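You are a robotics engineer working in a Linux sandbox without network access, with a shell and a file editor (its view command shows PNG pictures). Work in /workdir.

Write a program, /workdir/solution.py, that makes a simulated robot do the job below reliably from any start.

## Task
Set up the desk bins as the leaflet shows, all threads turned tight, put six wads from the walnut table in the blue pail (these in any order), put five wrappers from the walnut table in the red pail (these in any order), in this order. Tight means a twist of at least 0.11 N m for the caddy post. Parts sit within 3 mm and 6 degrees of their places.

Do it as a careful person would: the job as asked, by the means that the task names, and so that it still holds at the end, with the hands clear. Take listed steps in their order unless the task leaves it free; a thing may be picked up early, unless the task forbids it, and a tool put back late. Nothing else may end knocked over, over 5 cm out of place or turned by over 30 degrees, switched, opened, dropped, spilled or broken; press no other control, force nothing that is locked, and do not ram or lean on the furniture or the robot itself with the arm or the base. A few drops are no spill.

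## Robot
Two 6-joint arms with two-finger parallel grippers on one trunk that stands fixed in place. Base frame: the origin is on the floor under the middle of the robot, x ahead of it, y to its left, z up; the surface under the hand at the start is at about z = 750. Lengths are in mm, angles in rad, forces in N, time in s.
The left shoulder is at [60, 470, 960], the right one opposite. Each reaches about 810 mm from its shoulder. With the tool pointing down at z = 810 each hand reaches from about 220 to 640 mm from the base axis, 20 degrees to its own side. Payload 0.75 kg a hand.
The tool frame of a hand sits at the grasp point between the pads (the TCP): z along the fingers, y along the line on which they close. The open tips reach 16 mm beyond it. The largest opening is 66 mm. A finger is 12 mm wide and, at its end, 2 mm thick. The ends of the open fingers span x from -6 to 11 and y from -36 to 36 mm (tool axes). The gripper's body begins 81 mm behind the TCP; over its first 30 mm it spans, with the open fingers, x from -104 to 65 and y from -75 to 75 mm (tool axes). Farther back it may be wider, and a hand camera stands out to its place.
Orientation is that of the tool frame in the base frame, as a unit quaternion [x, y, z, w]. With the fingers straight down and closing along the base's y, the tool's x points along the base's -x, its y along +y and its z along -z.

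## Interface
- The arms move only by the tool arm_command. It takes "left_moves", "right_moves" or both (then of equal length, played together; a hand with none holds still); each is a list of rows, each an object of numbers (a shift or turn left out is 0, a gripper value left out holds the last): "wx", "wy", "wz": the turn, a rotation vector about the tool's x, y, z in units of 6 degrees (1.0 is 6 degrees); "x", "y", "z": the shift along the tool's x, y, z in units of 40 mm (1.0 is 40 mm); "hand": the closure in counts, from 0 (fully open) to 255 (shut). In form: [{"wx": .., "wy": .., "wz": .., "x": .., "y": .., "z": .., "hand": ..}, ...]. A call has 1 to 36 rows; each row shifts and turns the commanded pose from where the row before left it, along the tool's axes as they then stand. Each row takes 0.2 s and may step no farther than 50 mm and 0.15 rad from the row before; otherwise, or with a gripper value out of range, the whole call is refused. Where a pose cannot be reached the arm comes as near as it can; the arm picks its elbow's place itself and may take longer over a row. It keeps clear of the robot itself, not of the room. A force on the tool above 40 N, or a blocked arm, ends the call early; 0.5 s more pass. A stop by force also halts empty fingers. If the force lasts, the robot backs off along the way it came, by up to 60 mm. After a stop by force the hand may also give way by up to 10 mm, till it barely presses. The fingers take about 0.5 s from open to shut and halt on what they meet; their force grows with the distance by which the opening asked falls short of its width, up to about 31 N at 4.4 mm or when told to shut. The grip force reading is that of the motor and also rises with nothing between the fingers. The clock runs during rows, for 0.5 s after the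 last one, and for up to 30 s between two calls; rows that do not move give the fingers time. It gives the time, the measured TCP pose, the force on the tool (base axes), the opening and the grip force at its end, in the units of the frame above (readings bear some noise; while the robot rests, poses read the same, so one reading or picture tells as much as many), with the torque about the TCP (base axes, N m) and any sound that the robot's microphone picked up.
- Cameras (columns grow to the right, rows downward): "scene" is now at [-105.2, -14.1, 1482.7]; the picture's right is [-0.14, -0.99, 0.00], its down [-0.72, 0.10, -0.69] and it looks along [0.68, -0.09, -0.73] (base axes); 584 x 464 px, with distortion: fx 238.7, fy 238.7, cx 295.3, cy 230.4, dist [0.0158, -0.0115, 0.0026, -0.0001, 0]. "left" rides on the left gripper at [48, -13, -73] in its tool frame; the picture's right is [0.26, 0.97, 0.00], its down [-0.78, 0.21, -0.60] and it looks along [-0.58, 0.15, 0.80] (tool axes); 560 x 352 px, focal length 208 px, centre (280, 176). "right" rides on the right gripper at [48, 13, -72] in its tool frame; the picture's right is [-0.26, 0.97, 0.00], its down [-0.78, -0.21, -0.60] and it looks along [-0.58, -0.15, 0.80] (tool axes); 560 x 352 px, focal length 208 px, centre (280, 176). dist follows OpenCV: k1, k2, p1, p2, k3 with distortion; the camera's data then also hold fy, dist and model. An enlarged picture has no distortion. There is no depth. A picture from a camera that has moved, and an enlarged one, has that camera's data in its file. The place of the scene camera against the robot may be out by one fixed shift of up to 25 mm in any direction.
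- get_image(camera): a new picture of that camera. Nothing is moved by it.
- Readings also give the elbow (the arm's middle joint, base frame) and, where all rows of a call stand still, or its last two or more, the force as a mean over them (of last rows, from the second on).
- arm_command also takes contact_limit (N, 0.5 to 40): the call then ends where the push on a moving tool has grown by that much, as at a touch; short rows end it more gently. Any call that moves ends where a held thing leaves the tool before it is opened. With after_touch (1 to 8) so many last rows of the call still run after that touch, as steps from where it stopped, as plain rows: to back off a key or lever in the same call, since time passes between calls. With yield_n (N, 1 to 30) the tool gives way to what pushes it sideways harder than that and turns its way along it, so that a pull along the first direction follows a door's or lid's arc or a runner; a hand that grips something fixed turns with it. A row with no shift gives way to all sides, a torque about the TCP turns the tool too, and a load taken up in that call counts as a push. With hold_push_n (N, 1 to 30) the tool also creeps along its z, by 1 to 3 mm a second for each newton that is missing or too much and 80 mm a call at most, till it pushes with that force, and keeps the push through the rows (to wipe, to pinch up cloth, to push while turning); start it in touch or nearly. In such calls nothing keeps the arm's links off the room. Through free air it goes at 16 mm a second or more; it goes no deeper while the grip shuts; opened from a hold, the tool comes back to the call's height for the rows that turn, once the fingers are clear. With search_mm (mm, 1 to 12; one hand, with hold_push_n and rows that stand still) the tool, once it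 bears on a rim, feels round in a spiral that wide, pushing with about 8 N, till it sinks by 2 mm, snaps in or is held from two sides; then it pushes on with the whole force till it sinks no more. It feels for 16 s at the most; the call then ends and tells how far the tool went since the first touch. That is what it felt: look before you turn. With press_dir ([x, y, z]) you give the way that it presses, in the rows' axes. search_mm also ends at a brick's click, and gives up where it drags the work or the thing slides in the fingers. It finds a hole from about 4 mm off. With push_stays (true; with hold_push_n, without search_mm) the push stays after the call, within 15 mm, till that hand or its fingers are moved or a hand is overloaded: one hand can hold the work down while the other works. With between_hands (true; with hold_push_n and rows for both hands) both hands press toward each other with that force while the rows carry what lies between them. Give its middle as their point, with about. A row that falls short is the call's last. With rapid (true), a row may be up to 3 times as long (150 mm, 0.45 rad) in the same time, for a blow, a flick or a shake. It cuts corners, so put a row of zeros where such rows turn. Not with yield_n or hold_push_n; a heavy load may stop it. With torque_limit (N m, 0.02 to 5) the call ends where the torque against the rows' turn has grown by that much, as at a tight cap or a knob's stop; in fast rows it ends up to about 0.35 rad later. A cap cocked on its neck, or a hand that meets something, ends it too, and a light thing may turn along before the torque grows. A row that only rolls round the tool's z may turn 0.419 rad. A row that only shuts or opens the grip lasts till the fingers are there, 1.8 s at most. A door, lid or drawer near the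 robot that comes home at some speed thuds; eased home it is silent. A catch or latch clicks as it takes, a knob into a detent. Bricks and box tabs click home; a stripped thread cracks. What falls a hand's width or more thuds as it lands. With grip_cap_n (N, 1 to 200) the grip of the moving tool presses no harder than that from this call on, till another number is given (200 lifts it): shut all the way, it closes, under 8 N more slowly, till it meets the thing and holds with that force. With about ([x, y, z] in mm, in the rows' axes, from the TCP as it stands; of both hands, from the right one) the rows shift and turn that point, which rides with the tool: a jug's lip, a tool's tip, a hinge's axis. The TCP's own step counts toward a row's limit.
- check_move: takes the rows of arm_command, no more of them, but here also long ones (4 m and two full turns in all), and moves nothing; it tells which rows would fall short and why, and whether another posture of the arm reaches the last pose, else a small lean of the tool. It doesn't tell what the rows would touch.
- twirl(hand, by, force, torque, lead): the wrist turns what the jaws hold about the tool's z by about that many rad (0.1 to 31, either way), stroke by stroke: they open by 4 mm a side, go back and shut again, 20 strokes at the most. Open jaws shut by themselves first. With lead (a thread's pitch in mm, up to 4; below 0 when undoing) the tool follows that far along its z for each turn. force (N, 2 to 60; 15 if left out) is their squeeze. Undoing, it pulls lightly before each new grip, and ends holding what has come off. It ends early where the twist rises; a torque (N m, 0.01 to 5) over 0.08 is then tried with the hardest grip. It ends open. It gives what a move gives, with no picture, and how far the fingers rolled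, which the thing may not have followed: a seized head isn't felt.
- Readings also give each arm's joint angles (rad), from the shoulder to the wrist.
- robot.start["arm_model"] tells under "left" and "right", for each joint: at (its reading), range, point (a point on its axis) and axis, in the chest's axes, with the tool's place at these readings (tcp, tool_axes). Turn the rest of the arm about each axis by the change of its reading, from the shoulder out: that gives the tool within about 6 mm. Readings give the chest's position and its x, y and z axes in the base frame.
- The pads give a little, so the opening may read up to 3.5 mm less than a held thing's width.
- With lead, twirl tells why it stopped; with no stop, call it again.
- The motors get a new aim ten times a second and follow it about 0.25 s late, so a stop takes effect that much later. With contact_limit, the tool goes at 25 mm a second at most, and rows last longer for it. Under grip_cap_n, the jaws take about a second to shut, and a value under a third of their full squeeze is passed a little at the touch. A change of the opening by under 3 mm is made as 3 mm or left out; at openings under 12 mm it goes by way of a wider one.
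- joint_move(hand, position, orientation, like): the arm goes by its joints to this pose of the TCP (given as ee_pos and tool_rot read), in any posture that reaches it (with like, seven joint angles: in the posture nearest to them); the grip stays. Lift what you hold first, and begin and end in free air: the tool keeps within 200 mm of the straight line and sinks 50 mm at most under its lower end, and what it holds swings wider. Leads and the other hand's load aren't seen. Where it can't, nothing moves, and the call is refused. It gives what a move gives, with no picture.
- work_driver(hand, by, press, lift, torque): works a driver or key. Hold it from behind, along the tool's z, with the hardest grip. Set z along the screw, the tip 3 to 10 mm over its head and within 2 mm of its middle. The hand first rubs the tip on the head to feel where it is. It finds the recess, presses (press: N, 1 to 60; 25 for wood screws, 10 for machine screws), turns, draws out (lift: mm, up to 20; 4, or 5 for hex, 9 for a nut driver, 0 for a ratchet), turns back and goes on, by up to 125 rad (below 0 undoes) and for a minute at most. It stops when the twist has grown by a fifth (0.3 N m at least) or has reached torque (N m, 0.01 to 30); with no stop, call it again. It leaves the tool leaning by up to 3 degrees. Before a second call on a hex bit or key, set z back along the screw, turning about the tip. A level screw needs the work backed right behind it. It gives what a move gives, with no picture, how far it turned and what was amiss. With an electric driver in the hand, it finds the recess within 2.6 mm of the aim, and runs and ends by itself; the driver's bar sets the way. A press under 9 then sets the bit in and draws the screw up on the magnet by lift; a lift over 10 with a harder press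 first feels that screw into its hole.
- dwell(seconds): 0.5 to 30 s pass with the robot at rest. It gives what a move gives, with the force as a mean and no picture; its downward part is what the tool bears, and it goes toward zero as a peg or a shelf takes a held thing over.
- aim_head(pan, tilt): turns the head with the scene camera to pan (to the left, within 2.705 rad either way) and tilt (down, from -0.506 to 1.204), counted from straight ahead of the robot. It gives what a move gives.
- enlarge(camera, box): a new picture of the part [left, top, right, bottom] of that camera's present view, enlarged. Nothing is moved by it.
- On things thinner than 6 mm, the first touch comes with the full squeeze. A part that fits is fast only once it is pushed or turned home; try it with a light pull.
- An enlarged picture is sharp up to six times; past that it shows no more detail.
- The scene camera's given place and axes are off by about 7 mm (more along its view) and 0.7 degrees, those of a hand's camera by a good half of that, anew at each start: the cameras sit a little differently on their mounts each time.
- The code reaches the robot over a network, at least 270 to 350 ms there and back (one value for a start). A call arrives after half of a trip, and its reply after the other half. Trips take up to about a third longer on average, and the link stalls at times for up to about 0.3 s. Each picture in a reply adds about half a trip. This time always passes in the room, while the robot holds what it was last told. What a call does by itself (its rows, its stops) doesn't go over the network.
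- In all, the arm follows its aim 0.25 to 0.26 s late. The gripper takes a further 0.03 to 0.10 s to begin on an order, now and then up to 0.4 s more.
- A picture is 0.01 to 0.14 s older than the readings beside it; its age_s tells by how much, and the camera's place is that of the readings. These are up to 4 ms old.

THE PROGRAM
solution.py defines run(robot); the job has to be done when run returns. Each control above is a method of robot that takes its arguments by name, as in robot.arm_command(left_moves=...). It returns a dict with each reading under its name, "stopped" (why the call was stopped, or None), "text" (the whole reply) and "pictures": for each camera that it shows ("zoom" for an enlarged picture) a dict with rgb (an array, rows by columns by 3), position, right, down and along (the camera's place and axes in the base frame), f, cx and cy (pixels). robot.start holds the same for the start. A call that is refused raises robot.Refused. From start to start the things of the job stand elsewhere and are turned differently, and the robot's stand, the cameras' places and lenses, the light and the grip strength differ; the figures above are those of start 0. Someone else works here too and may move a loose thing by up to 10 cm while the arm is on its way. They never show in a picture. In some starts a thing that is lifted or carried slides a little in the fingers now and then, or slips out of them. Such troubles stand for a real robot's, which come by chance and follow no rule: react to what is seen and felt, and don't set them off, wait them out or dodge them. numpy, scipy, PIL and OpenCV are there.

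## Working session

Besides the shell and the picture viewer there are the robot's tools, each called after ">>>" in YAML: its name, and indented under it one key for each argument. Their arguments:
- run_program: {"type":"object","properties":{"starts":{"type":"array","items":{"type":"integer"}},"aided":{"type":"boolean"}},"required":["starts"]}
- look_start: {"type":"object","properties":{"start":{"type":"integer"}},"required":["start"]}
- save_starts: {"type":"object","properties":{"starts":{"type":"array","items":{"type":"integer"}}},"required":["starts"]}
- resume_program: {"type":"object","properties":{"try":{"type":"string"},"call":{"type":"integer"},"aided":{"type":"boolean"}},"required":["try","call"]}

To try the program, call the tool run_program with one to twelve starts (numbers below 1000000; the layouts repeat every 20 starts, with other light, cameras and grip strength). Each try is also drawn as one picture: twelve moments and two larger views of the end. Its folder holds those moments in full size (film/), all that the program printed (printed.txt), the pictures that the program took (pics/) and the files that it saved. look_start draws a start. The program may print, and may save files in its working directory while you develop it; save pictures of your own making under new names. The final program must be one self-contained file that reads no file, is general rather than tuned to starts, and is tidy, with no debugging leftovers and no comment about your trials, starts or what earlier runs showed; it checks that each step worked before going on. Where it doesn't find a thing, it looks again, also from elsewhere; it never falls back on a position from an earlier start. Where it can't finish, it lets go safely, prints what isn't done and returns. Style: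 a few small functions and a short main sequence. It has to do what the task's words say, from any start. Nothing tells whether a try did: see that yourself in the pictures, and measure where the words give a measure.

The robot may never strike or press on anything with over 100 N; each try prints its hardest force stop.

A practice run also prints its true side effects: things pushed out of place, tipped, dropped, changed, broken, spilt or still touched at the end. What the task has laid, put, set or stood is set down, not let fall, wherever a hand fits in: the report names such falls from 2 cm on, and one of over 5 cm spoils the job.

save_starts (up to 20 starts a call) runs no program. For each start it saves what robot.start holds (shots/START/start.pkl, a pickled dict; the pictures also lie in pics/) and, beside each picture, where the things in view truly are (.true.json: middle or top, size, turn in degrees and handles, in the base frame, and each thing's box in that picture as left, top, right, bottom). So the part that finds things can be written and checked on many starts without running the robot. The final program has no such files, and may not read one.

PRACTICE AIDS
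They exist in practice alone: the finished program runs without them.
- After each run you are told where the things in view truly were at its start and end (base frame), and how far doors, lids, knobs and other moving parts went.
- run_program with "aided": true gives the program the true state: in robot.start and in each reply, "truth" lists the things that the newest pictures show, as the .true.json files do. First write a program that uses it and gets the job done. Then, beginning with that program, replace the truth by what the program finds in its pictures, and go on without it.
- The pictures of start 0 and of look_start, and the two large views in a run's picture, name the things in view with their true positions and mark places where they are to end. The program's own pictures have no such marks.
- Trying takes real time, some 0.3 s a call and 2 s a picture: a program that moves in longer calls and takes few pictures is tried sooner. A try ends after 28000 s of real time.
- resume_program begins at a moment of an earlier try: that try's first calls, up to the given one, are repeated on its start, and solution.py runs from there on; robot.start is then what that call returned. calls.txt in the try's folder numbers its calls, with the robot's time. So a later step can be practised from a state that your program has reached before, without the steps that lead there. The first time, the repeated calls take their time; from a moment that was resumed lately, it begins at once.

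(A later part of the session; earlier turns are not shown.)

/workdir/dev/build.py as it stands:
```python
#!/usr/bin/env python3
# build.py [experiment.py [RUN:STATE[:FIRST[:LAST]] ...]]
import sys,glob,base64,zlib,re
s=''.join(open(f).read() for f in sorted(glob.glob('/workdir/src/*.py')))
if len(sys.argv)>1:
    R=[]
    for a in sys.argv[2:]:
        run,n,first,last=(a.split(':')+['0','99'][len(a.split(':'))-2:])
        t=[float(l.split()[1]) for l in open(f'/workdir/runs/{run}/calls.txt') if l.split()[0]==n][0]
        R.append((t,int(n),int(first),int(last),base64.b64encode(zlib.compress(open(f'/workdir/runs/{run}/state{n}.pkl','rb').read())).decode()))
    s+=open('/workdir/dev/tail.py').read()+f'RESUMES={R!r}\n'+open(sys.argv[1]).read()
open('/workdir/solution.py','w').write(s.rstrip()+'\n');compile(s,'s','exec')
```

```bash
cd /workdir; cat src/70_handling*
```

```text
# ---------------------------------------------------------------- taking and setting down

STAND_OFF, HEADROOM = 65.0, 40.0  # room for the hand to draw back where it takes a thing, and where it puts it
IN_HAND = np.array([4, 4, 4, 0.006, 0.006, 0.006])
SWIVELS = np.array([0, -12, 12, -25, 25]) * DEG
LEANS, UPRIGHT = np.arange(-60, 61, 10) * DEG, np.zeros(1)
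ALL_ROUND, ACROSS = np.arange(0, 360, 15) * DEG, np.arange(-30, 31, 10) * DEG
MID_PAD = slide(x=-2.3)  # a curved wall turns in the fingers unless it meets the pads in their middle


@dataclass(eq=False)
class Grips:
    """Poses of the tool in a part's frame, the opening to come with, the widths that mean a hold, and each pose's drawback."""
    poses: np.ndarray
    opening: float
    widths: tuple
    drawbacks: np.ndarray = 0.0
    sweep: bool = False
    margin: float = 3.0

    @property
    def costs(self):
        return self.drawbacks + 1.5 * np.arccos(np.clip(-self.poses[:, 2, 2], -1, 1)) ** 2

    def upright(self):
        return Grips(self.poses[self.poses[:, 2, 2] < -0.99], self.opening, self.widths)


def from_above(places, leans=LEANS):
    """Tool poses at these places that close along their y, either way round, and lean about it."""
    return (np.reshape(places, (-1, 1, 1, 4, 4)) @ DOWN @ spin(Z, np.array([[0], [np.pi]])) @ spin(Y, leans)).reshape(-1, 4, 4)


def all_round(radius, z, slope=0.0):
    return spin(Z, ALL_ROUND) @ slide(0, radius, z) @ spin(X, -slope)


def resting(poses, opening, height):
    """The tool poses, raised till the lower fingertip is at this height."""
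    tips = apply(poses, block((-3.5, 8), (-opening / 2 - 2, opening / 2 + 2), (16,)))
    return slide(z=height - tips[..., 2].min(1)) @ poses


def litter_grips(turns, leans):
    turn, offset = block(turns, (-5, 0, 5)).T
    poses = resting(from_above(slide(offset) @ spin(Z, turn), leans), 66, 2.5)
    return Grips(poses, 66, (12, 58), np.repeat(0.8 * turn ** 2 + abs(offset) / 30, 2 * len(leans)), sweep=True)


def sign_grips(side):
    """By an upper corner, with the hand leaning far out to that side and its camera low."""
    poses = slide(25 * side, 0, 41) @ spin(Z, np.pi * (side > 0)) @ DOWN @ spin(Y, np.array([-52, -56, -60]) * DEG)
    return Grips(poses, 13, (1.5, 7), np.array([1, 0, 0]), margin=0)


GRIPS = {'pail': Grips(from_above(all_round(56.2, 113, 4.4 * DEG)) @ MID_PAD, 30, (0.3, 10)),
         'ring': Grips(resting(from_above(all_round(57.6, 0)), 0, 3), 34, (5, 16)),
         'knob': Grips(from_above(all_round(0, 24)[:12], LEANS[1:-1]), 62, (33, 43)),
         'post': Grips(from_above(all_round(0, 92)[:12], LEANS[2:-2]), 46, (17, 25)),
         'sign': sign_grips(1),
         'wad': litter_grips(np.arange(-90, 76, 15) * DEG, LEANS),
         'wrapper': litter_grips(ACROSS, UPRIGHT)}
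ASLANT = litter_grips(ACROSS, LEANS)  # a last resort, as leaning fingers have a poor hold of a wrapper


def grips_of(part):
    return BY_ONE_WALL if part is CADDY else GRIPS[part.name.split()[-1]]


def merits(bench, arm, part, place, grips, wanted, room=HEADROOM):
    """How well each wanted grip serves with the part at this place; minus infinity where it does not."""
    merit = np.full(len(grips.poses), -np.inf)
    rows = np.flatnonzero(wanted)
    angles = arm.angles_for(place @ grips.poses[rows, None] @ slide(z=[0, -25, -room]))
    free = leeway(angles).min(1) * (np.ptp(angles, axis=1).max(1) < 1)
    rows, angles, free = rows[free > 0.02], angles[free > 0.02], free[free > 0.02]
    gaps = bench.room({part: place}).clearance(arm, angles, grips.opening, enough=12).reshape(-1, 3).min(1)
    merit[rows] = np.where(gaps > grips.margin, gaps / 12 + 2 * np.minimum(free, 0.3), -np.inf)
    return merit


def choose(bench, part, grips, arms, places=None, start=None):
    """The best arm, grip and place for taking the part from where it is, or from start, to one of the places; or None."""
    options = []
    for arm in arms:
        merit = merits(bench, arm, part, bench.poses[part] if start is None else start, grips, np.ones(len(grips.poses)), STAND_OFF)
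        merit += bench.vary(0.15, len(merit)) - grips.costs
        best = np.isfinite(merit) & (merit >= np.sort(merit)[-min(len(merit), 400 // len([0] if places is None else places) + 20)])
        for place in [None] if places is None else places:
            total = merit if place is None else merit + merits(bench, arm, part, place, grips, best)
            options.append((total.max(), arm, grips.poses[total.argmax()], place))
    merit, *choice = max(options, key=lambda option: option[0])
    return choice if np.isfinite(merit) else None


def choose_along(bench, part, grips, track):
    """The best arm and grip for leading the part along a track of poses; or None."""
    options = []
    for arm in bench.arms:
        jumps = abs(np.diff(arm.angles_for(track[:, None] @ grips.poses), axis=0)).max((0, 2))
        merit = np.where(jumps < 0.6, bench.vary(0.15, len(jumps)) - grips.costs, -np.inf)
        for place in track:
            merit += 2 * merits(bench, arm, part, place, grips, np.isfinite(merit), STAND_OFF) / len(track)
        options.append((merit.max(), arm, grips.poses[merit.argmax()]))
    merit, *choice = max(options, key=lambda option: option[0])
    return choice if np.isfinite(merit) else None


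def measure_litter(bench, arm, piece):
    """The pose of a piece of litter by the hand's camera, or None; what was taken for a second piece at that spot is forgotten."""
    guess, span = bench.poses[piece], np.array([-75, 75])
    table_map = TableMap(arm.look(apply(guess, circle(70, 10))), guess[0, 3] + span, guess[1, 3] + span, bench.kit())
    found = [pose for name, pose in table_map.litter(bench.leaflet) if name == piece.name]
    if not found:
        bench.decoys.append(guess)
        return None
    pose = min(found, key=lambda pose: distance(pose, guess))
    for other in bench.litter('wad', 'wrapper'):
        if other is not piece and distance(bench.poses[other], pose) < 30:
            del bench.poses[other]
    return on_table(*pose[:2, 3], yaw_of(guess) + (piece.name == 'wrapper') * wrap(2 * (yaw_of(pose) - yaw_of(guess))) / 2)


def examine(bench, arm, part):
    """Measures a part with the hand's camera; tells whether it was where it had been thought to be."""
    guess = bench.poses[part]
    if part.name in ('wad', 'wrapper'):
        pose = measure_litter(bench, arm, part)
    else:
        view, shape = arm.look(apply(guess, part.corners * [1.2, 1.2, 1])), bench.shape(part)
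        if part in SIGNS:  # the hand's camera sees it edge on, and tells only how far ahead it is
            pose = match(bench.look(apply(guess, circle(60, 20))), shape, guess)
            pose = pose if pose is None else fit([(view, shape)], pose, AHEAD, (6, 3, 1.5))[0]
        else:
            pose = match(view, in_any_colour(shape) if bench.failures % 4 == 3 and part is not CADDY else shape, guess)
    if pose is None:
        if part is not CADDY:
            del bench.poses[part]
        raise Trouble(f'the {part.name} is no longer where it was')
    bench.poses[part] = pose
    return distance(pose, guess) < 15 and abs(wrap(yaw_of(pose) - yaw_of(guess))) < 20 * DEG


def sweep_up(arm):
    """Shuts the fingers gently with their tips on the table, to catch a thing that is widest at its foot."""
    step = arm.angles_for(slide(z=-2) @ arm.pose) - arm.angles
    for _ in range(10):
        if arm.force[Z] < 5.5:
            arm.send([arm.aim + step])
    arm.grip(0, grip_cap_n=12)
    arm.relax()


def approach(bench, arm, part, grip):
    """Brings the open hand before the part and looks at it; gives False if it has moved and must be thought over."""
    park(bench, but=arm)
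    arm.grip(66)
    travel(bench, arm, arm.angles_for(bench.poses[part] @ grip @ slide(z=-STAND_OFF)))
    return examine(bench, arm, part)


def close_in(bench, arm, part, grips, grip):
    """Brings the fingers round the part and shuts them; gives False if it has moved."""
    if not approach(bench, arm, part, grip) or leeway(arm.angles_for(bench.poses[part] @ grip)) < 0:
        return False
    tool = bench.poses[part] @ grip
    arm.grip(grips.opening)
    arm.go(tool @ slide(z=-28))
    arm.settle(tool @ slide(z=-28), 3.5 if grips.sweep else 1.5)
    arm.go(tool, 8, contact_limit=10)
    if np.linalg.norm(change_between(arm.pose, tool)[:3]) > (13 if grips.sweep else 7):
        arm.go(tool @ slide(z=-STAND_OFF))
        raise Trouble(f'the fingers met something on their way to the {part.name}')
    if grips.sweep:
        sweep_up(arm)
    arm.load, arm.load_pose = part, inverse(arm.pose) @ bench.poses.pop(part)
    arm.grip(0, grip_cap_n=20 if grips.sweep else 200)
    if not grips.widths[0] < arm.opening < grips.widths[1]:
        release(bench, arm, grips.opening)
        raise Trouble(f'the fingers missed the {part.name}')
    return True


def take(bench, arm, part, grips, grip):
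    if not close_in(bench, arm, part, grips, grip):
        return False
    start = arm.pose
    stopped = arm.go(slide(z=15) @ start, 6)
    if stopped or arm.opening < grips.widths[0]:
        if stopped:
            arm.go(start, 6, contact_limit=8)
        release(bench, arm, grips.opening)
        raise Trouble(f'the {part.name} did not come up')
    if part.sunk:
        arm.go(slide(z=part.sunk + 15) @ start, 10)
    return True


def between(start, end, count=12):
    return np.array([nudged(start, share * change_between(start, end)) for share in np.linspace(0, 1, count)])


def lead_to(bench, part, grips, goal):
    """Slides the part to the goal without lifting it; gives False if no grip serves all the way."""
    choice = choose_along(bench, part, grips, between(bench.poses[part], goal))
    if choice and close_in(bench, choice[0], part, grips, choice[1]):
        arm = choice[0]
        arm.follow(arm.angles_for(between(arm.pose @ arm.load_pose, goal) @ inverse(arm.load_pose)), 12)
        if part is CADDY:
            arm.insist(holding(arm, goal))
        release(bench, arm, grips.opening)
        bench.poses[part] = goal
    return bool(choice)


def release(bench, arm, opening):
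    """Lets go of the load where it is and backs out."""
    arm.relax()
    bench.poses[arm.load], arm.load = arm.pose @ arm.load_pose, None
    arm.back_out(opening)


def strain(arm, pose):
    """How unlikely it is that the load has come to this pose: it swivels between the pads more readily than it slides or tips."""
    moved = change_between(np.eye(4), inverse(arm.pose) @ pose @ inverse(arm.load_pose))
    return 0.05 + np.linalg.norm(moved[:3]) / 120 + 0.7 * np.hypot(moved[3], moved[5]) + 0.15 * abs(moved[4])


def locate_load(bench, arm, sunk=0.0):
    """Measures how the part lies in the hand, with the hand's camera and the scene camera together."""
    part, guess = replace(arm.load, sunk=sunk), arm.pose @ arm.load_pose
    corners = apply(guess, part.corners * 1.2)
    if arm.load in (KNOB, POST):  # their gloss takes on other colours
        part = in_any_colour(part)
    sights = [(arm.look(corners), part)]
    if arm.load is not KNOB:  # which the hand hides from the scene camera
        sights.append((bench.look(corners), part))
    pose, share = fit(sights, guess, IN_HAND, (4, 3, 2, 1.2))
    for swivel in SWIVELS if share < (0.5 if arm.load is POST else 0.8) else ():
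        other, better = fit(sights, arm.pose @ spin(Y, swivel) @ arm.load_pose, FREE, (12, 8, 4, 2, 1.2))
        if better - strain(arm, other) > share:
            pose, share = other, better - strain(arm, other)
    if share < 0.35:
        raise Trouble(f'the {part.name} is not seen in the hand')
    arm.load_pose = inverse(arm.pose) @ pose


def holding(arm, place, above=0.0):
    """The tool's pose that has the load so far above a place."""
    return slide(z=above) @ place @ inverse(arm.load_pose)


def set_down(bench, arm, place):
    opening = grips_of(arm.load).opening
    travel(bench, arm, arm.angles_for(holding(arm, place, 22)))
    if arm.load in LOOSE:
        locate_load(bench, arm)
        arm.go(holding(arm, place, 12))
    arm.go(holding(arm, place, -1.5 if arm.load in LOOSE else 7), 8, contact_limit=8)
    release(bench, arm, opening)


def free_spots(bench, part, near, keep_out=None):
    """Bare places on the table for the part, the nearest to a point first."""
    spots = bench.map.bare_spots(min(part.radius + 12, 70))
    points = np.insert(spots, 2, TABLE + 10, axis=1)[:, None]
    spots = spots[bench.room({part: None}).gaps(points, 120, 0)[:, 0] > part.radius + 22]
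    spots = spots[(spots[:, 0] > PLATFORM_X + part.radius + 25) & (spots[:, 0] < 700)]
    if keep_out is not None:
        spots = spots[depth_in(keep_out, spots) < -part.radius]
    return spots[np.argsort(np.linalg.norm(spots - near, axis=1))]


def shift_to(bench, part, spots, suits):
    """Moves the part to the first of the spots where it can be put so that it suits; gives False if there is none."""
    start, grips, refused = bench.poses[part], replace(grips_of(part), opening=max(grips_of(part).opening, 44)), []
    arms = [arm for arm in bench.arms if choose(bench, part, grips, [arm])]
    for spot in spots if arms else ():
        if len(refused) < 25 and all(np.linalg.norm(spot - other) > 35 for other in refused):
            places = [place for place in on_table(*spot, yaw_of(start) + ALL_ROUND[::3]) if suits(place)]
            choice = choose(bench, part, grips, arms, places) if places else None
            if choice:
                arm, grip, place = choice
                if take(bench, arm, part, grips, grip):
                    set_down(bench, arm, place)
                return True
            refused.append(spot)
    return False


def stays_clear(room, track, points):
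    """Tells whether these points, led along a track of poses, keep off all things or come no nearer to them."""
    gaps = room.gaps(apply(track, points), table=0).min(1)
    return gaps.min() > min(gaps[0] - 2, 8)


def in_easy_reach(arm, spots, farthest=540):
    away = np.linalg.norm(spots - arm.shoulder[:2, 3], axis=1)
    return (away > 270) & (away < farthest)


def pick_for(bench, part, grips, arm, places=None):
    """Takes the part with a grip that serves for one of the places, setting it down on the way if need be."""
    for _ in range(5):
        if arm.load is part:
            return
        if part not in bench.poses:
            look_for(bench, part)
        choice = choose(bench, part, grips, [arm], places)
        if choice:
            take(bench, arm, part, grips, choice[1])
            continue
        for farthest in () if part.sunk else (540, 600, 660, 700):
            spots = free_spots(bench, part, bench.poses[part][:2, 3])
            if shift_to(bench, part, spots[in_easy_reach(arm, spots, farthest)], lambda place: choose(bench, part, grips, [arm], places, place)):
                break
        else:
            raise Trouble(f'there is no way to take the {part.name}')
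    raise Trouble(f'the {part.name} could not be taken')


def best_place(bench, arm, places):
    """The place that is best to reach with the load as it is held."""
    grip = Grips(inverse(arm.load_pose)[None], grips_of(arm.load).opening, ())
    return max(places, key=lambda place: max(merits(bench, arm, arm.load, place, grip, [True])[0], -9)
               - 0.2 * abs(arm.angles_for(holding(arm, place)) - arm.angles).max())


def put_aside(bench, arm):
    """Sets the load down on a free spot."""
    travel(bench, arm, arm.home)
    bench.survey()
    spots = free_spots(bench, arm.load, arm.pose[:2, 3])
    spots = spots[in_easy_reach(arm, spots, 620)]
    places = [place for spot in spots[::1 + len(spots) // 8] for place in on_table(*spot, ALL_ROUND[::3])]
    if not places:
        raise Trouble(f'there is no room for the {arm.load.name}')
    set_down(bench, arm, best_place(bench, arm, places))


def hand_over(bench, giver, taker, grips, meeting, place):
    """The taker takes the giver's load in the air, with a grip that serves for the place."""
    part = giver.load
    travel(bench, giver, giver.angles_for(holding(giver, meeting)))
    locate_load(bench, giver)
    giver.settle(holding(giver, meeting), 1.5)
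    bench.poses[part] = giver.pose @ giver.load_pose
    choice = choose(bench, part, grips, [taker], place[None])
    if not (choice and close_in(bench, taker, part, grips, choice[1])):
        raise Trouble(f'the {part.name} cannot be handed over')
    release(bench, giver, grips.opening)
    del bench.poses[part]
```

```bash
cd /workdir; cat src/90_main* src/40_arm*; cat dev/whole.py dev/rs.sh
```

```text
# ---------------------------------------------------------------- the job

TRIES = 12


def recover(bench):
    """Feels what the hands still hold, takes them aside and looks at the table anew.

    A part that has failed twice in the same grip is set down, to be taken afresh; so is a ring at once, as it tips in the fingers.
    """
    for arm in bench.arms:
        if arm.load and arm.grip(0) < grips_of(arm.load).widths[0]:
            arm.load = None
        if arm.load not in (None, CADDY, *bench.mounted):
            travel(bench, arm, arm.home)
    look_round(bench)
    for arm in bench.arms:
        if arm.load not in (None, CADDY, *bench.mounted) and not arm.load.sunk and (bench.failures % 3 == 2 or arm.load in RINGS):
            put_aside(bench, arm)


def attempt(bench, step, *arguments):
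    for bench.failures in range(TRIES):
        try:
            if bench.failures and bench.map:
                recover(bench)
            return step(bench, *arguments)
        except (Trouble, bench.robot.Refused) as trouble:
            last = trouble
    raise Trouble(last)


def withdraw(bench):
    """Sets down what the hands still hold and takes them clear."""
    for arm in bench.arms:
        with contextlib.suppress(Trouble, bench.robot.Refused):
            if arm.load is CADDY or arm.load in bench.mounted:
                release(bench, arm, grips_of(arm.load).opening)
            elif arm.load:
                put_aside(bench, arm)
    with contextlib.suppress(Trouble, bench.robot.Refused):
        park(bench)


STEPS = (('find the things', get_ready),
         ('calibrate the arms', calibrate_arms, 4, 60),
         ('bring the caddy within reach', fetch_caddy, 1),
         ('calibrate the arms finely', calibrate_arms, 9, 40),
         ('screw the post tight', screw_post),
         ('set the caddy straight', fetch_caddy, 2),
         ('snap the knob on', mount, KNOB, snap_knob),
         ('put the blue pail in', mount, BLUE_PAIL, stand_pail),
         ('put the red pail in', mount, RED_PAIL, stand_pail),
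         ('turn the owls to the front', owls_to_front, 2.5 * DEG),
         ('lay the yellow ring on', mount, YELLOW_RING, lay_ring),
         ('snap the yellow ring home', press_ring, YELLOW_RING),
         ('lay the green ring on', mount, GREEN_RING, lay_ring),
         ('snap the green ring home', press_ring, GREEN_RING),
         ('check the owls', owls_to_front, 3.5 * DEG),
         ('put the red sign in', mount, RED_SIGN, slot_sign),
         ('put the blue sign in', mount, BLUE_SIGN, slot_sign),
         ('check the owls again', owls_to_front, 4 * DEG),
         *((f'put wad {k + 1} in the blue pail', bin_piece, 'wad', BLUE_PAIL) for k in range(6)),
         ('check for stray wads', bin_strays, 'wad', BLUE_PAIL),
         *((f'put wrapper {k + 1} in the red pail', bin_piece, 'wrapper', RED_PAIL) for k in range(5)),
         ('check for stray wrappers', bin_strays, 'wrapper', RED_PAIL),
         ('check the owls a last time', owls_to_front, 4 * DEG))


def run(robot):
    bench = Bench(robot)
    for number, (_, step, *arguments) in enumerate(STEPS):
        try:
            attempt(bench, step, *arguments)
        except Trouble as trouble:
            print(f'Stopped, as {trouble}. Not done:', '; '.join(name for name, *_ in STEPS[number:]))
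            break
    withdraw(bench)
# ---------------------------------------------------------------- the arms

UPPER_ARM, FOREARM, HAND = 305.9, 300.0, 199.7
JOINT_AXES = (Z, Y, Y, Z, Y, Z)
LOWEST = np.array([-2.2, -1.2, 0.36, -2.4, 0.25, -3.04])
HIGHEST = np.array([2.2, 1.39, 2.6, 2.4, 2.10, 3.04])
DOWN = spin(Y, np.pi)
STICTION = np.array([0.16, 0.7, 0.4, 0.16, 0.22, 0.18]) * DEG  # how far each joint trails its command
STIFFNESS = np.array([61, 252, 240, 47, 135, 30]) * 1000  # N mm/rad
SWAY = np.outer([-2.2, 2, -1.8, 1.6, -1.4, 1.2, -1, 0.8, -0.6, 0.4, 0], STICTION * [1, 1, -1, 1, 1, 1])
ERROR_SPREAD = np.r_[np.array([0.7, 0.7, 0.9, 2.5, 2.5, 3.5]) * DEG,  # offsets of the joints
                     12, 12, 10, 0.5 * DEG, 0.5 * DEG,  # place of the shoulder
                     0.4, 0.4, 0.8, 0.2 * DEG, 0.2 * DEG, 0.2 * DEG]  # place of the camera
FINGER = np.array([(16, -3.5, 8, 0, 2), (-20, -14, 16, 3, 18), (-47, -26, 26, 5, 28), (-80, -26, 26, 5, 28)])  # z, xs, ys
HAND_BOXES = (((-20, 35), (-75, 75), (-115, -79)), ((35, 65), (-38, 38), (-105, -72)),
              ((-104, -20), (-38, 38), (-160, -105)), ((-38, 38), (-38, 38), (-200, -115)))


def joint_frames(angles):
    """The frames of the six joints and of the tool, seen from the shoulder."""
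    frames, pose = [], np.eye(4)
    for k, (axis, length) in enumerate(zip(JOINT_AXES, (0, UPPER_ARM, FOREARM, 0, 0, HAND))):
        frames.append(pose @ spin(axis, angles[..., k]))
        pose = frames[-1] @ slide(z=length)
    return frames + [pose]


def joint_angles(tool, least_bend=0.0):
    """The angles that give the tool this pose, seen from the shoulder; a stretched arm where it is too far."""
    x, y, z = np.moveaxis(tool[..., :3, 3] - HAND * tool[..., :3, 2], -1, 0)
    bend = np.arccos(np.clip((x * x + y * y + z * z - UPPER_ARM ** 2 - FOREARM ** 2) / (2 * UPPER_ARM * FOREARM), -1, 1))
    swing, bend = np.arctan2(y, x), np.maximum(bend, least_bend)
    lift = np.arctan2(np.hypot(x, y), z) - np.arctan2(FOREARM * np.sin(bend), UPPER_ARM + FOREARM * np.cos(bend))
    wrist = spin(Y, -lift - bend) @ spin(Z, -swing) @ tool
    return np.stack([swing, lift, bend, np.arctan2(wrist[..., 1, 2], wrist[..., 0, 2]),
                     np.arccos(np.clip(wrist[..., 2, 2], -1, 1)), np.arctan2(wrist[..., 2, 1], -wrist[..., 2, 0])], -1)


def droop(angles):
    """How far the arm's weight pulls each joint from its command."""
    outreach = np.linalg.norm(joint_frames(angles)[-1][..., :2, 3], axis=-1)
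    return (np.array([0, 0.1, 0.35, 0, 0, 0]) + np.multiply.outer(outreach, [0, 0.0019, 0, 0, 0, 0])) * DEG


def leeway(angles):
    """How far the joints are from the nearest end of their ranges."""
    return np.minimum(angles - LOWEST, HIGHEST - angles).min(-1)


def paced(aims, speed):
    """Joint angles along a path through the aims, for each row of at most so many mm."""
    aims = np.vstack([np.linspace(a, b, 2 + int(abs(b - a).max() / 0.02))[:-1] for a, b in zip(aims, aims[1:])] + [aims[-1]])
    poses = joint_frames(aims)[-1]
    steps = change_between(poses[:-1], poses[1:])
    spent = np.cumsum(np.maximum(np.linalg.norm(steps[:, :3], axis=1) / speed, np.linalg.norm(steps[:, 3:], axis=1) / 0.14))
    marks = np.linspace(0, spent[-1], 2 + int(spent[-1]))[1:]
    return np.stack([np.interp(marks, np.r_[0, spent], column) for column in aims.T], 1)


def finger_points(opening, side, depths=(16, 9, 2, -6, -14, -23, -34, -47, -63, -80)):
    sections = np.stack([np.interp(np.negative(depths), -FINGER[:, 0], column) for column in FINGER.T], 1)
    points = np.vstack([block((left, (left + right) / 2, right), (inner, outer), (z,)) for z, left, right, inner, outer in sections])
    return (points + [0, opening / 2, 0]) * [1, side, 1]


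def finger_edges(view, opening, pose):
    """The outline of the fingertips in the hand's camera; pose is that of the tool, taken about the camera."""
    lines = (((13.9, 13.7, -11), (8.85, 2.8, 14.2), 12), ((6.6, 0, 16), (-2, 0, 16), 6), ((-1.8, 0.07, 14.2), (-13.9, 3.4, -20), 12))
    for (start, end, count), side in itertools.product(lines, (1, -1)):
        points = (np.linspace(start, end, count) + [0, opening / 2, 0]) * [1, side, 1] - view.pose[:3, 3]
        along = unit(np.gradient(view.project(apply(pose, points)), axis=0))
        yield 'any', points, along @ [[0, 1], [-1, 0]]


def camera_pose(picture):
    return frame(picture['position'], np.stack([picture['right'], picture['down'], picture['along']], 1))


def zoom(robot, camera, wide, pixels, margin=8):
    """An enlarged picture that holds these pixels of the camera's wide view."""
    size = np.array(wide.rgb.shape[1::-1], float)
    pixels = np.clip(pixels + 0.5, 0, size)
    extent = size * np.clip(((np.ptp(pixels, axis=0) + 2 * margin) / size).max(), 0.07, 1)
    corner = np.clip((pixels.min(0) + pixels.max(0) - extent) / 2, 0, size - extent)
    return robot.enlarge(camera=camera, box=[*map(float, corner), *map(float, corner + extent)])['pictures']['zoom']


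class Arm:
    """Moves an arm to true poses, making up for its calibrated errors and for the friction in its joints."""

    def __init__(self, robot, side):
        self.robot, self.side, self.sign = robot, side, 1 if side == 'left' else -1
        self.shoulder = slide(60, 470 * self.sign, 960)
        self.given_mount = frame((48.1, -12.7 * self.sign, -72.7), np.transpose(
            [[0.256 * self.sign, 0.9666, 0], [-0.7755, 0.2054 * self.sign, -0.597], [-0.5772, 0.1528 * self.sign, 0.8022]]))
        self.mount = self.given_mount
        self.wide = View(robot.start['pictures'][side], self.mount)
        self.error, self.sightings = np.zeros(len(ERROR_SPREAD)), []
        self.home = joint_angles(slide(220, 50 * self.sign, 120) @ DOWN)
        self.load, self.load_pose = None, None  # the part in the hand and its pose in the tool's frame
        self.snapped = False
        self.read(robot.start)
        self.aim, self.trim = self.angles - droop(self.angles), np.zeros(6)  # the command, and what it needs beyond the droop

    def read(self, reply):
        tool = frame(reply[f'{self.side}_ee_pos'], Rotation.from_quat(reply[f'{self.side}_tool_rot']).as_matrix())
        self.angles = joint_angles(inverse(self.shoulder) @ tool)
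        self.opening, self.force = reply[f'{self.side}_grip_width'], np.array(reply[f'{self.side}_contact_force'])
        self.twist = reply[f'{self.side}_wrist_torque'][Z]
        self.snapped |= 'snap' in str(reply.get('heard'))
        return reply

    def true_frames(self, angles, error=None):
        error = self.error if error is None else error
        base = nudged(self.shoulder, np.r_[error[6:11], 0])
        return [base @ pose for pose in joint_frames(angles + error[:6])]

    def angles_for(self, pose, least_bend=0.0):
        base = nudged(self.shoulder, np.r_[self.error[6:11], 0])
        return joint_angles(inverse(base) @ pose, least_bend) - self.error[:6]

    def bearing(self, pose):
        return np.arctan2(pose[..., 1, 3] - self.shoulder[1, 3], pose[..., 0, 3] - self.shoulder[0, 3])

    @property
    def pose(self):
        return self.true_frames(self.angles)[-1]

    def command(self, rows, **options):
        reply = self.read(self.robot.arm_command(**{f'{self.side}_moves': rows}, **options))
        if reply['stopped'] or 'out of reach' in reply['text']:
            self.aim = self.angles - droop(self.angles) + self.trim
        if self.load and 'left the tool' in str(reply['stopped']):
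            name, self.load = self.load.name, None
            self.back_out(min(self.opening + 16, 66))
            raise Trouble(f'the {name} has slipped out of the fingers')
        return reply

    def send(self, aims, **options):
        """Runs the command through these joint angles, one to a row; gives why it was stopped, or None."""
        poses = joint_frames(np.vstack([self.aim, aims]))[-1]
        steps = change_between(np.eye(4), inverse(poses[:-1]) @ poses[1:]) / np.repeat([40, 6 * DEG], 3)
        rows = [dict(zip(('x', 'y', 'z', 'wx', 'wy', 'wz'), map(float, step))) for step in steps]
        for first in range(0, len(rows), 36):
            reply = self.command(rows[first:first + 36], **options)
            if reply['stopped'] or 'out of reach' in reply['text']:
                return reply['stopped'] or 'out of reach'
        self.aim = aims[-1]
        return None

    def give(self, force):
        """How far the joints give under this force on the tool."""
        *joints, tool = self.true_frames(self.angles)
        levers = [np.cross(joint[:3, axis], tool[:3, 3] - joint[:3, 3]) for joint, axis in zip(joints, JOINT_AXES)]
        return np.array(levers) @ force / STIFFNESS

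    def weigh(self):
        """Takes the trim of the two joints that bear the arm from the force reading."""
        self.trim[1:3] = (self.aim + self.give(self.force) + droop(self.angles) - self.angles)[1:3]

    def follow(self, path, speed=40, push=0.0, **options):
        """Moves through a list of joint angles at so many mm a row; the command leads each joint by its friction."""
        path = np.vstack([self.angles, path])
        lead = self.trim - droop(path[1:]) + STICTION * np.tanh(np.diff(path, axis=0) / (0.1 * DEG)) - self.give([0, 0, push])
        aims = np.vstack([self.aim, np.stack([path[:-1] + lead, path[1:] + lead], 1).reshape(-1, 6)])
        return self.send(paced(aims, speed), **options)

    def line(self, start, end):
        """The joint angles along the straight line between two poses, or as near to it as the arm reaches."""
        change = change_between(start, end)
        count = 2 + int(max(np.linalg.norm(change[:3]) / 20, np.linalg.norm(change[3:]) / 0.15))
        return self.angles_for(np.array([nudged(start, change * share) for share in np.linspace(0, 1, count)]), LOWEST[2] - 0.06)

    def go(self, pose, speed=15, **options):
        return self.follow(self.line(self.pose, pose)[1:], speed, **options)

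    def settle(self, pose, tolerance=0.9, tries=3):
        """Corrects the command until the tool has come to this pose; a fading sway frees the joints from their friction."""
        goal = self.angles_for(pose, LOWEST[2] - 0.06)
        for _ in range(tries):
            off = change_between(self.pose, pose)
            if max(*abs(off[:3] / [1, 1, 2]), 100 * np.linalg.norm(off[3:])) < tolerance or self.send(goal - droop(goal) + self.trim + SWAY):
                break
            self.trim = self.trim + 0.7 * (goal - self.angles)

    def insist(self, pose):
        """Leads the command on by what the tool lacks of this pose on the level, as when friction holds its load back."""
        for _ in range(4):
            off = change_between(self.pose, pose) * [1, 1, 0, 0, 0, 1]
            if np.linalg.norm(off[:2]) > 2.5 or abs(off[5]) > 1.5 * DEG:
                self.send(paced([self.aim, self.aim + self.angles_for(nudged(self.pose, off)) - self.angles], 12))

    def roll(self, angle, step, **options):
        """Turns the last joint alone to this angle, by so much a row."""
        aims = np.linspace(self.aim, np.r_[self.aim[:5], angle], 2 + int(abs(angle - self.aim[5]) / step))
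        return self.send(np.vstack([aims[1:], aims[-1]]), **options)

    def relax(self):
        """Takes the command back to where the tool is, so that it presses on nothing; the last joint keeps its aim."""
        self.weigh()
        self.send(paced(np.array([self.aim, np.r_[(self.angles - droop(self.angles) + self.trim)[:5], self.aim[5]]]), 20))

    def grip(self, opening, **options):
        """Opens the fingers that far; 0 shuts them on what lies between."""
        if opening == 0 or abs(opening - self.opening) > 2:
            self.command([{'hand': float(np.interp(opening, (0, 19, 35, 50, 66), (255, 180, 120, 60, 0)))}], **options)
        return self.opening

    def back_out(self, opening):
        self.grip(opening)
        self.go(self.pose @ slide(z=-45))

    def rest_at(self, angles):
        """Ends a move with a joint move, after which the commanded pose is known again."""
        tool = self.shoulder @ joint_frames(angles)[-1]
        with contextlib.suppress(self.robot.Refused):
            self.read(self.robot.joint_move(hand=self.side, position=tool[:3, 3].tolist(),
                                            orientation=Rotation.from_matrix(tool[:3, :3]).as_quat().tolist()))
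            self.aim, self.trim = angles, np.zeros(6)

    def hide(self, view, whole_arm=False):
        """Marks where the fingers, or all of the arm, stand in a view."""
        for side in (1, -1):
            fingers = finger_points(self.opening - 1.6, side, (16, -20, -48)) * [1.1, 1.04, 1.03]
            view.cover(apply(self.pose, fingers), view.hidden)
        if whole_arm:
            frames = self.true_frames(self.angles)
            for pose, box in [(frames[-1], box) for box in HAND_BOXES] + [(frames[2], ((-42, 42), (-42, 42), (0, FOREARM + 40)))]:
                view.cover(apply(pose, block(*box)), view.hidden)
        return view

    def look(self, points):
        """An enlarged view of these points from the hand's camera."""
        picture = zoom(self.robot, self.side, self.wide, self.wide.project(apply(inverse(self.pose), points)))
        self.angles = joint_angles(inverse(self.shoulder) @ camera_pose(picture) @ inverse(self.given_mount))
        return self.hide(View(picture, self.pose @ nudged(self.mount, self.error[11:])))

    def find_fingers(self):
        """Finds where the camera sits on the hand, from its pictures of the fingertips."""
        sights = []
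        for opening in (36, 50, 66):
            self.grip(opening)
            picture = zoom(self.robot, self.side, self.wide, self.wide.project(block((-15, 20), (-46, 46), (-5, 16))))
            sights.append((View(picture, self.given_mount), self.opening))
        self.mount = fit_mount(sights, self.given_mount)

    def calibrate(self):
        """Fits the arm's errors to all sightings: joint angles, a landmark's pose in the camera and its true pose."""
        angles, seen, true = map(np.array, zip(*self.sightings))

        def misses(scaled):
            error = scaled * ERROR_SPREAD
            off = change_between(true, self.true_frames(angles, error)[-1] @ nudged(self.mount, error[11:]) @ seen)
            return np.r_[(off / [0.6, 0.6, 0.8, 0.3 * DEG, 0.3 * DEG, 0.15 * DEG]).ravel(), scaled]

        self.error = least_squares(misses, self.error / ERROR_SPREAD, loss='soft_l1', f_scale=1.5).x * ERROR_SPREAD


def fit_mount(sights, mount):
    guess = slide(*mount[:3, 3])
    shifts = block(*[np.arange(-11, 11.1)] * 3)
    scores = 0
    for view, opening in sights:
        for _, points, normals in finger_edges(view, opening, guess):
            pixels = view.project(apply(guess, points[::2]) + shifts[:, None])
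            step = sample(view.rgb, pixels + 4 * normals[::2]) - sample(view.rgb, pixels - 4 * normals[::2])
            scores = scores + np.minimum(np.linalg.norm(step, axis=2), 25).sum(1)
    found, share = fit(sights, slide(*shifts[scores.argmax()]) @ guess, np.repeat([3, 0.15 * DEG], 3), (1.5, 1, 0.6), finger_edges)
    return guess @ inverse(found) @ mount


def run(robot):
  try:
    b=begin(robot);steps(b,FIRST,LAST);park(b);b.look(apply(b.poses[CADDY],b.shape(CADDY).corners));say('DONE')
  except SystemExit: pass
#!/bin/bash
# rs.sh RUN:STATE:FIRST[:LAST] ...
python3 dev/build.py dev/whole.py "$@"
```

```bash
cd /workdir; cat src/30_vision*; grep checkpoint runs/082_start137/trace.txt
```

```text
# ---------------------------------------------------------------- seeing

HUES = {'red': (-5, 14, 0.42), 'orange': (25, 11, 0.58), 'yellow': (54, 16, 0.35),
        'green': (130, 35, 0.25), 'blue': (217, 18, 0.45)}  # hue, its spread, least saturation
ON_TABLE = np.array([30, 30, 0.01, 1e-5, 1e-5, 0.3])  # how far a pose may differ from its guess
STANDING = np.array([30, 30, 3, 1e-5, 1e-5, 0.3])
AHEAD = np.array([5, 0.01, 0.01, 1e-5, 1e-5, 1e-5])
FREE = np.array([30, 30, 30, 0.3, 0.3, 0.3])


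class View:
    """A picture and the pose of its camera; hidden marks the pixels that show the robot's fingers."""

    def __init__(self, picture, pose):
        self.rgb = cv2.GaussianBlur(picture['rgb'].astype(np.float32), (0, 0), 0.9)
        self.hsv = cv2.cvtColor(self.rgb, cv2.COLOR_RGB2HSV)
        self.f, self.centre, self.pose = picture['f'], np.array([picture['cx'], picture['cy']]) - 0.5, pose
        self.hidden = np.zeros(self.rgb.shape[:2], np.uint8)
        self.masks = {}

    def project(self, points):
        local = (points - self.pose[:3, 3]) @ self.pose[:3, :3]
        return self.centre + self.f * local[..., :2] / np.maximum(local[..., 2:], 5)

    def at_height(self, pixels, z):
        ray = np.insert((np.asarray(pixels) - self.centre) / self.f, 2, 1, axis=-1) @ self.pose[:3, :3].T
        return self.pose[:3, 3] + ray * (z - self.pose[2, 3]) / np.minimum(ray[..., 2:], -0.05)

    def scale(self, points):
        """Pixels to the mm."""
        return self.f / np.maximum((points - self.pose[:3, 3]) @ self.pose[:3, 2], 5)

    def mask(self, colour):
        if colour not in self.masks:
            hue, saturation, value = cv2.split(self.hsv)
            if colour == 'any':
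                mask = value >= 0
            elif colour in ('grey', 'lit'):  # no warmer than the robot's own black
                warmth = (self.rgb[..., 0] - self.rgb[..., 2] - 1) / (value + 0.01)
                mask = (saturation < 0.42) & (warmth < np.clip(np.median(np.r_[warmth[self.hidden > 0], 0]), 0.08, 0.3))
            else:
                middle, spread, least = HUES[colour]
                mask = (abs((hue - middle + 180) % 360 - 180) < spread) & (saturation > least) & (value > 14)
            self.masks[colour] = (mask & (self.hidden == 0)).astype(np.uint8)
        return self.masks[colour]

    def cover(self, points, image=None, value=1):
        """Paints the convex hull of the points."""
        image = np.zeros_like(self.hidden) if image is None else image
        hull = cv2.convexHull(np.clip(self.project(points) * 16, -1e6, 1e6).round().astype(np.int32))
        return cv2.fillConvexPoly(image, hull, value, shift=4)

    def silhouette(self, part, pose, colour=None, above=0):
        image = np.zeros_like(self.hidden)
        for piece in (piece for piece in part.pieces if piece.colour != 'lit'):
            area = self.cover(apply(pose, piece.above(above)))
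            if piece.window is not None:
                area &= self.cover(apply(pose, piece.window))
            image[area > 0] = not piece.hole and colour in (None, piece.colour)
        return image


def sample(image, pixels, outside=0):
    pixels = pixels.astype(np.float32)
    return cv2.remap(image, pixels[..., 0], pixels[..., 1], cv2.INTER_LINEAR, borderValue=outside)


def depth_in(hull, pixels):
    """How far the pixels lie inside a convex polygon."""
    along = unit(np.roll(hull, -1, 0) - hull)
    inward = np.stack([-along[:, 1], along[:, 0]], 1)
    return (pixels @ inward.T - (hull * inward).sum(1)).min(1)


def hull_of(view, points):
    pixels = view.project(points)
    order = cv2.convexHull(pixels.astype(np.float32), returnPoints=False)[:, 0]
    return order, pixels[order]


def outline(view, part, pose):
    """For each piece: its colour, the points on its visible outline and their outward normals in the picture."""
    hulls = {piece: hull_of(view, apply(pose, piece.corners)) for piece in part.pieces}
    for index, (piece, (order, hull)) in enumerate(hulls.items()):
        steps = np.roll(hull, -1, 0) - hull
        ends = np.cumsum(np.linalg.norm(steps, axis=1))
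        places = np.interp(np.linspace(0, ends[-1], int(np.clip(ends[-1] / 5, 24, 160)), endpoint=False),
                           np.r_[0, ends], np.arange(len(ends) + 1))
        side = places.astype(int)
        corners = piece.corners[order]
        points = corners[side] + (np.roll(corners, -1, 0) - corners)[side] * (places - side)[:, None]
        normals = unit(np.stack([steps[side, 1], -steps[side, 0]], 1))
        pixels = view.project(apply(pose, points))
        seen = points[:, 2] >= part.sunk
        if piece.window is None:
            covers = [cover for other, (_, cover) in hulls.items() if other is not piece and other.window is None]
        else:
            seen &= depth_in(hull_of(view, apply(pose, piece.window))[1], pixels) > 2
            covers = [hull_of(view, apply(pose, other.above(points[0, 2])))[1] for other in part.pieces[index:]
                      if other.window is None and other.corners[:, 2].max() > points[0, 2] + 1]
        for cover in covers:
            seen &= depth_in(cover, pixels) < -1
        if seen.any() and piece.colour != 'cover':
            yield piece.colour, points[seen], normals[seen] * (-1 if piece.hole else 1)


def find_edges(view, colour, pixels, normals, reach):
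    """Seeks the edge of a colour along each normal; gives where it is, whether it was found, and whether it is in view."""
    offsets = np.arange(-reach - 3, reach + 3.1, 0.5)
    line = pixels[:, None] + normals[:, None] * offsets[:, None]
    across = 1.5 * np.stack([-normals[:, 1], normals[:, 0]], 1)[:, None]
    rgb = sum(sample(view.rgb, line + k * across) for k in (-1, 0, 1)) / 3
    steps, inside = rgb[:, 5:-7] - rgb[:, 7:-5], sample(view.mask(colour).astype(np.float32), line)
    slope = steps.mean(2) if colour == 'lit' else np.linalg.norm(steps, axis=2)
    apart = 1 if colour == 'lit' else 1 - 0.8 * inside[:, 12:]
    free = sample((view.hidden == 0).astype(np.float32), line) > 0.99
    free = free[:, :-12] & free[:, 12:] & free[:, 6:-6]
    offsets = offsets[6:-6]
    score = slope * inside[:, :-12] * apart * free * np.exp(-0.5 * (offsets / reach) ** 2)
    score = score[:, 1:-1] * (slope[:, 1:-1] >= np.maximum(slope[:, :-2], slope[:, 2:]))
    best, rows = score.argmax(1) + 1, np.arange(len(pixels))
    before, peak, after = (slope[rows, best + k] for k in (-1, 0, 1))
    offset = offsets[best] + 0.25 * (before - after) / np.minimum(before - 2 * peak + after, -1e-6)
    return pixels + normals * offset[:, None], score.max(1) > 0.5, free[:, len(offsets) // 2]


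def fit(sights, guess, spread, reaches=(7, 4, 2, 1.2), edges=outline):
    """Draws the outline of a shape onto the edges in the pictures; sights are pairs of a view and the shape.

    Gives the pose and the share of the visible outline that lies on an edge.
    """
    pose, share = guess, 0.0
    if getattr(sights[0][1], 'round', False):
        spread = np.r_[spread[:5], 1e-5]
    for reach in reaches:
        matches, in_view = [], 0
        for view, shape in sights:
            for colour, points, normals in edges(view, shape, pose):
                placed = apply(pose, points)
                span = float(np.clip(reach * np.median(view.scale(placed)), 2, 40))
                targets, found, free = find_edges(view, colour, view.project(placed), normals, span)
                matches.append((view, points[found], normals[found], targets[found], span))
                in_view += free.sum()
        for _ in range(4):
            normal, gradient, close = np.diag(spread ** -2.0), change_between(pose, guess) / spread ** 2, 0
            for view, points, normals, targets, span in matches:
                placed = apply(pose, points)
                pixels, scale = view.project(placed), view.scale(placed)
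                miss = ((targets - pixels) * normals).sum(1)
                outward = -((pixels - view.centre) * normals).sum(1) / view.f
                pull = np.column_stack([normals, outward]) @ view.pose[:3, :3].T * scale[:, None]
                rows = np.hstack([pull, np.cross(placed - pose[:3, 3], pull)])
                weight = 0.3 / (1 + (miss / max(0.7, span / 4)) ** 2)
                normal += rows.T @ (rows * weight[:, None])
                gradient += rows.T @ (weight * miss)
                close += (abs(miss) < np.maximum(1.2, 0.7 * scale)).sum()
            pose = nudged(pose, np.linalg.solve(normal, gradient))
            share = close / max(in_view, 30)
    return pose, share


def best_shift(view, part, pose, slack):
    """Slides the part's silhouette over the mask of its colour; gives the best score and the pose there."""
    middle = apply(pose, [0, 0, part.height / 2])
    margin = int(np.clip(5 * view.scale(middle), 2, 12))
    shape, whole = view.silhouette(part, pose, part.colour, part.sunk), view.silhouette(part, pose, part.colour)
    around = cv2.dilate(shape, np.ones((2 * margin + 1,) * 2, np.uint8))
    if shape.sum() < 20:
        return -1.0, pose
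    x, y, width, height = cv2.boundingRect(around)
    around &= 1 - whole
    template = (shape / shape.sum() - 0.7 * around / max(around.sum(), 1))[y:y + height, x:x + width]
    pad = int(slack * view.scale(middle)) + 1
    mask = np.pad(view.mask(part.colour), pad)[y:y + height + 2 * pad, x:x + width + 2 * pad]
    scores = cv2.matchTemplate(mask.astype(np.float32), template.astype(np.float32), cv2.TM_CCORR)
    _, score, _, peak = cv2.minMaxLoc(scores)
    moved = view.at_height(view.project(middle) + np.array(peak) - pad, middle[2])
    return score, slide(*(moved - middle)) @ pose


def blobs(view, mask, z, least_area):
    """The middles, at height z, of the mask's patches that are at least so large (mm^2)."""
    _, _, stats, middles = cv2.connectedComponentsWithStats(mask)
    points = view.at_height(middles[1:], z)
    return points[stats[1:, cv2.CC_STAT_AREA] > least_area * view.scale(points) ** 2]


def search(view, part, guesses, slack):
    """The best match of a part near any of the guessed poses, and its score."""
    score, pose = max((best_shift(view, part, guess, slack) for guess in guesses), key=lambda found: found[0], default=(-1, None))
    return (score, pose) if pose is None else best_shift(view, part, pose, 15)


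def match(view, part, guess):
    """The pose of a part that is at the guess or near it; else None."""
    pose, share = fit([(view, part)], guess, ON_TABLE)
    if share < 0.6:
        fits = [fit([(view, part)], start, STANDING) for start in (guess, search(view, part, [guess], 35)[1])]
        pose, share = max(fits, key=lambda found: found[1])
    return pose if share > 0.5 else None


def find_owl(view, pose):
    """The pose of a pail with the yaw that its owl shows; None where the owl does not face the camera."""
    facing = on_table(*pose[:2, 3], np.arctan2(*(view.pose - pose)[1::-1, 3]) + np.pi / 2, pose[2, 3] - TABLE)
    degrees, z = np.meshgrid(np.arange(-75, 75.1, 0.5), np.arange(31, 97.0))
    wall = (48.8 + 0.077 * z)[..., None] * np.stack([np.sin(degrees * DEG), -np.cos(degrees * DEG), 0 * z], -1)
    rgb = sample(view.rgb, view.project(apply(facing, wall + z[..., None] * [0, 0, 1])))
    pattern = np.zeros(z.shape, np.float32)
    for middle, height, half_width, half_height, pale in OWL:
        pattern[np.hypot((degrees - middle) / half_width, (z - height) / half_height) < 1] = pale
    pattern = cv2.GaussianBlur(pattern, (0, 0), 1.5)[5:-5, abs(degrees[0] + 5) < 18.1]
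    scores = cv2.matchTemplate(rgb[..., :2].min(2), pattern, cv2.TM_CCOEFF_NORMED).max(0)
    return facing @ spin(Z, (degrees[0, scores.argmax()] + 23) * DEG) if scores.max() > 0.6 else None


def stitch(tiles):
    """One picture from enlarged pictures that share a camera."""
    f = tiles[0]['f']
    corners = np.array([(np.array(corner) - [tile['cx'], tile['cy']]) * f / tile['f']
                        for tile in tiles for corner in ((0, 0), tile['rgb'].shape[1::-1])])
    cx, cy = -corners.min(0)
    rgb = np.zeros((*np.ptp(corners, axis=0).astype(int)[::-1], 3), np.uint8)
    for tile in tiles:
        k = f / tile['f']
        warp = np.array([[k, 0, cx - 0.5 - k * (tile['cx'] - 0.5)], [0, k, cy - 0.5 - k * (tile['cy'] - 0.5)]])
        cv2.warpAffine(tile['rgb'], warp, rgb.shape[1::-1], rgb, borderMode=cv2.BORDER_TRANSPARENT)
    return dict(tiles[0], rgb=rgb, cx=cx, cy=cy)


def disc(diameter):
    return cv2.getStructuringElement(cv2.MORPH_ELLIPSE, (int(diameter) | 1,) * 2)


class TableMap:
    """A view redrawn as from straight above, at the height of the litter, without the parts that are known."""

    def __init__(self, view, xs, ys, known, whole_table=False):
        self.eye, self.cell = view.pose[:3, 3], 1.5 if whole_table else 0.5
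        grid = np.meshgrid(np.arange(*xs, self.cell), np.arange(*ys, self.cell), [TABLE + 12], indexing='ij')
        self.points = np.stack(grid, -1)[:, :, 0]
        pixels = view.project(self.points)
        blur = 0.4 * self.cell * view.scale(self.points.mean((0, 1)))
        colour = np.log((8 if whole_table else 30) + sample(cv2.GaussianBlur(view.rgb, (0, 0), blur) if blur > 0.8 else view.rgb, pixels))
        covered = view.hidden | (view.hsv[..., 2] < 0.5)
        for part, pose in known.items():
            covered |= view.silhouette(part, pose)
        self.open = 1 - cv2.dilate(sample(covered, pixels, 1), self.disc(13 if whole_table else 7))
        if whole_table:
            self.sides = self.find_sides(colour)
            self.open &= (self.points[..., 1] > self.sides[0]) & (self.points[..., 1] < self.sides[1])
        self.light = colour.mean(2)
        grain = abs(self.light - cv2.GaussianBlur(self.light, (0, 0), 2.5))
        self.rough = (cv2.GaussianBlur(grain, (0, 0), 2) > (0.04 if whole_table else 0.025)) & self.open
        self.yellow = sample(view.mask('yellow'), pixels)
        self.bare = self.open & (1 - cv2.morphologyEx(self.rough, cv2.MORPH_OPEN, self.disc(10)))

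    def disc(self, diameter):
        return disc(diameter / self.cell)

    def find_sides(self, colour):
        """The y of the table's right and left edge."""
        steps = np.linalg.norm(np.roll(colour, 4, 1) - np.roll(colour, -4, 1), axis=2)
        edges = self.points[0, np.ma.median(np.ma.array(steps, mask=self.open == 0), axis=0).filled(1) > 0.13, 1]
        return max(edges[edges < -430], default=TABLE_Y[0]), min(edges[edges > 430], default=TABLE_Y[1])

    def leaflet(self):
        """Points on the largest patterned thing at the back of the table, without what lies before its straight foot."""
        behind = (self.points[..., 0] > 640) & (abs(self.points[..., 1]) < 470)
        _, labels, stats, _ = cv2.connectedComponentsWithStats(self.rough & behind)
        cells = labels == 1 + np.argmax(np.r_[stats[1:, cv2.CC_STAT_AREA], 0])
        if cells.sum() < 2500:
            return np.empty((0, 2))
        points, foot = self.points[cells][:, :2], self.points[cells & (cells.cumsum(0) == 1)][:, :2]
        normals = spin(Z, np.arange(-30, 30, 0.5) * DEG)[:, :2, X]
        levels = normals @ foot.T
        support = (abs(levels[:, :, None] - levels[:, None]) < 2).sum(2)
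        best = np.unravel_index(support.argmax(), support.shape)
        return points[points @ normals[best[0]] > levels[best] - 2]

    def litter(self, leaflet):
        """The kind and pose of each crumpled thing outside the leaflet's outline."""
        outside = depth_in(leaflet, self.points[..., :2].reshape(-1, 2)).reshape(self.open.shape) < -2
        solid = cv2.morphologyEx((self.rough | self.yellow & self.open) & outside, cv2.MORPH_CLOSE, self.disc(8))
        count, labels = cv2.connectedComponents(cv2.morphologyEx(solid, cv2.MORPH_OPEN, self.disc(19)))
        for label in range(1, count):
            patch = labels == label
            around = self.light[(cv2.dilate(patch.astype(np.uint8), self.disc(22)) > patch) & (self.open > 0)]
            for cells in self.split(np.argwhere(patch)):
                points, yellow, light = (layer[tuple(cells.T)] for layer in (self.points, self.yellow, self.light))
                middle = points.mean(0)
                smear = 5 * (middle - self.eye)[:2] / (middle - self.eye)[2]
                sizes, axes = np.linalg.eigh(np.cov(points[:, :2].T) - np.outer(smear, smear))
                pale = len(around) and np.percentile(light, 85) > np.median(around) + 0.05
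                if len(cells) * self.cell ** 2 > 600 and sizes[1] < 28 ** 2 and (pale or yellow.mean() > 0.22):
                    yield 'wrapper' if yellow.mean() > 0.22 else 'wad', on_table(*middle[:2], np.arctan2(axes[1, 1], axes[0, 1]))

    def split(self, cells):
        """Parts a patch that is too large or too long for one thing; the yellow wrappers are the larger things."""
        cell = self.cell / (1.15 if self.yellow[tuple(cells.T)].mean() > 0.4 else 1)
        width, length = np.sqrt(abs(np.linalg.eigvalsh(np.cov(cells.T)))) * cell
        count = max(int(len(cells) * cell ** 2 / 2400 + 0.4), 1 + (width > 8 and 24 < length < 40))
        if not 2 <= count <= 4:
            return [cells]
        labels = cv2.kmeans(cells.astype(np.float32), count, None, (cv2.TERM_CRITERIA_MAX_ITER, 20, 0), 3, cv2.KMEANS_PP_CENTERS)[1]
        return [cells[labels[:, 0] == k] for k in range(count)]

    def bare_spots(self, radius):
        """Places with nothing but table for that far round."""
        room = cv2.distanceTransform(np.pad(self.bare.astype(np.uint8), 1), cv2.DIST_L2, 5)[1:-1, 1:-1] * self.cell
        return self.points[::14, ::14][room[::14, ::14] > radius][:, :2]

[26] checkpoint find the things 26
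[58] checkpoint calibrate the arms 58
[118] checkpoint trouble 118
[165] checkpoint bring the caddy within reach 165
[197] checkpoint calibrate the arms finely 197
[257] checkpoint screw the post tight 257
[263] checkpoint set the caddy straight 263
[290] checkpoint snap the knob on 290
[324] checkpoint put the blue pail in 324
[360] checkpoint put the red pail in 360
[390] checkpoint turn the owls to the front 390
[442] checkpoint trouble 442
[524] checkpoint trouble 524
[597] checkpoint trouble 597
[640] checkpoint trouble 640
[734] checkpoint failed 734
```

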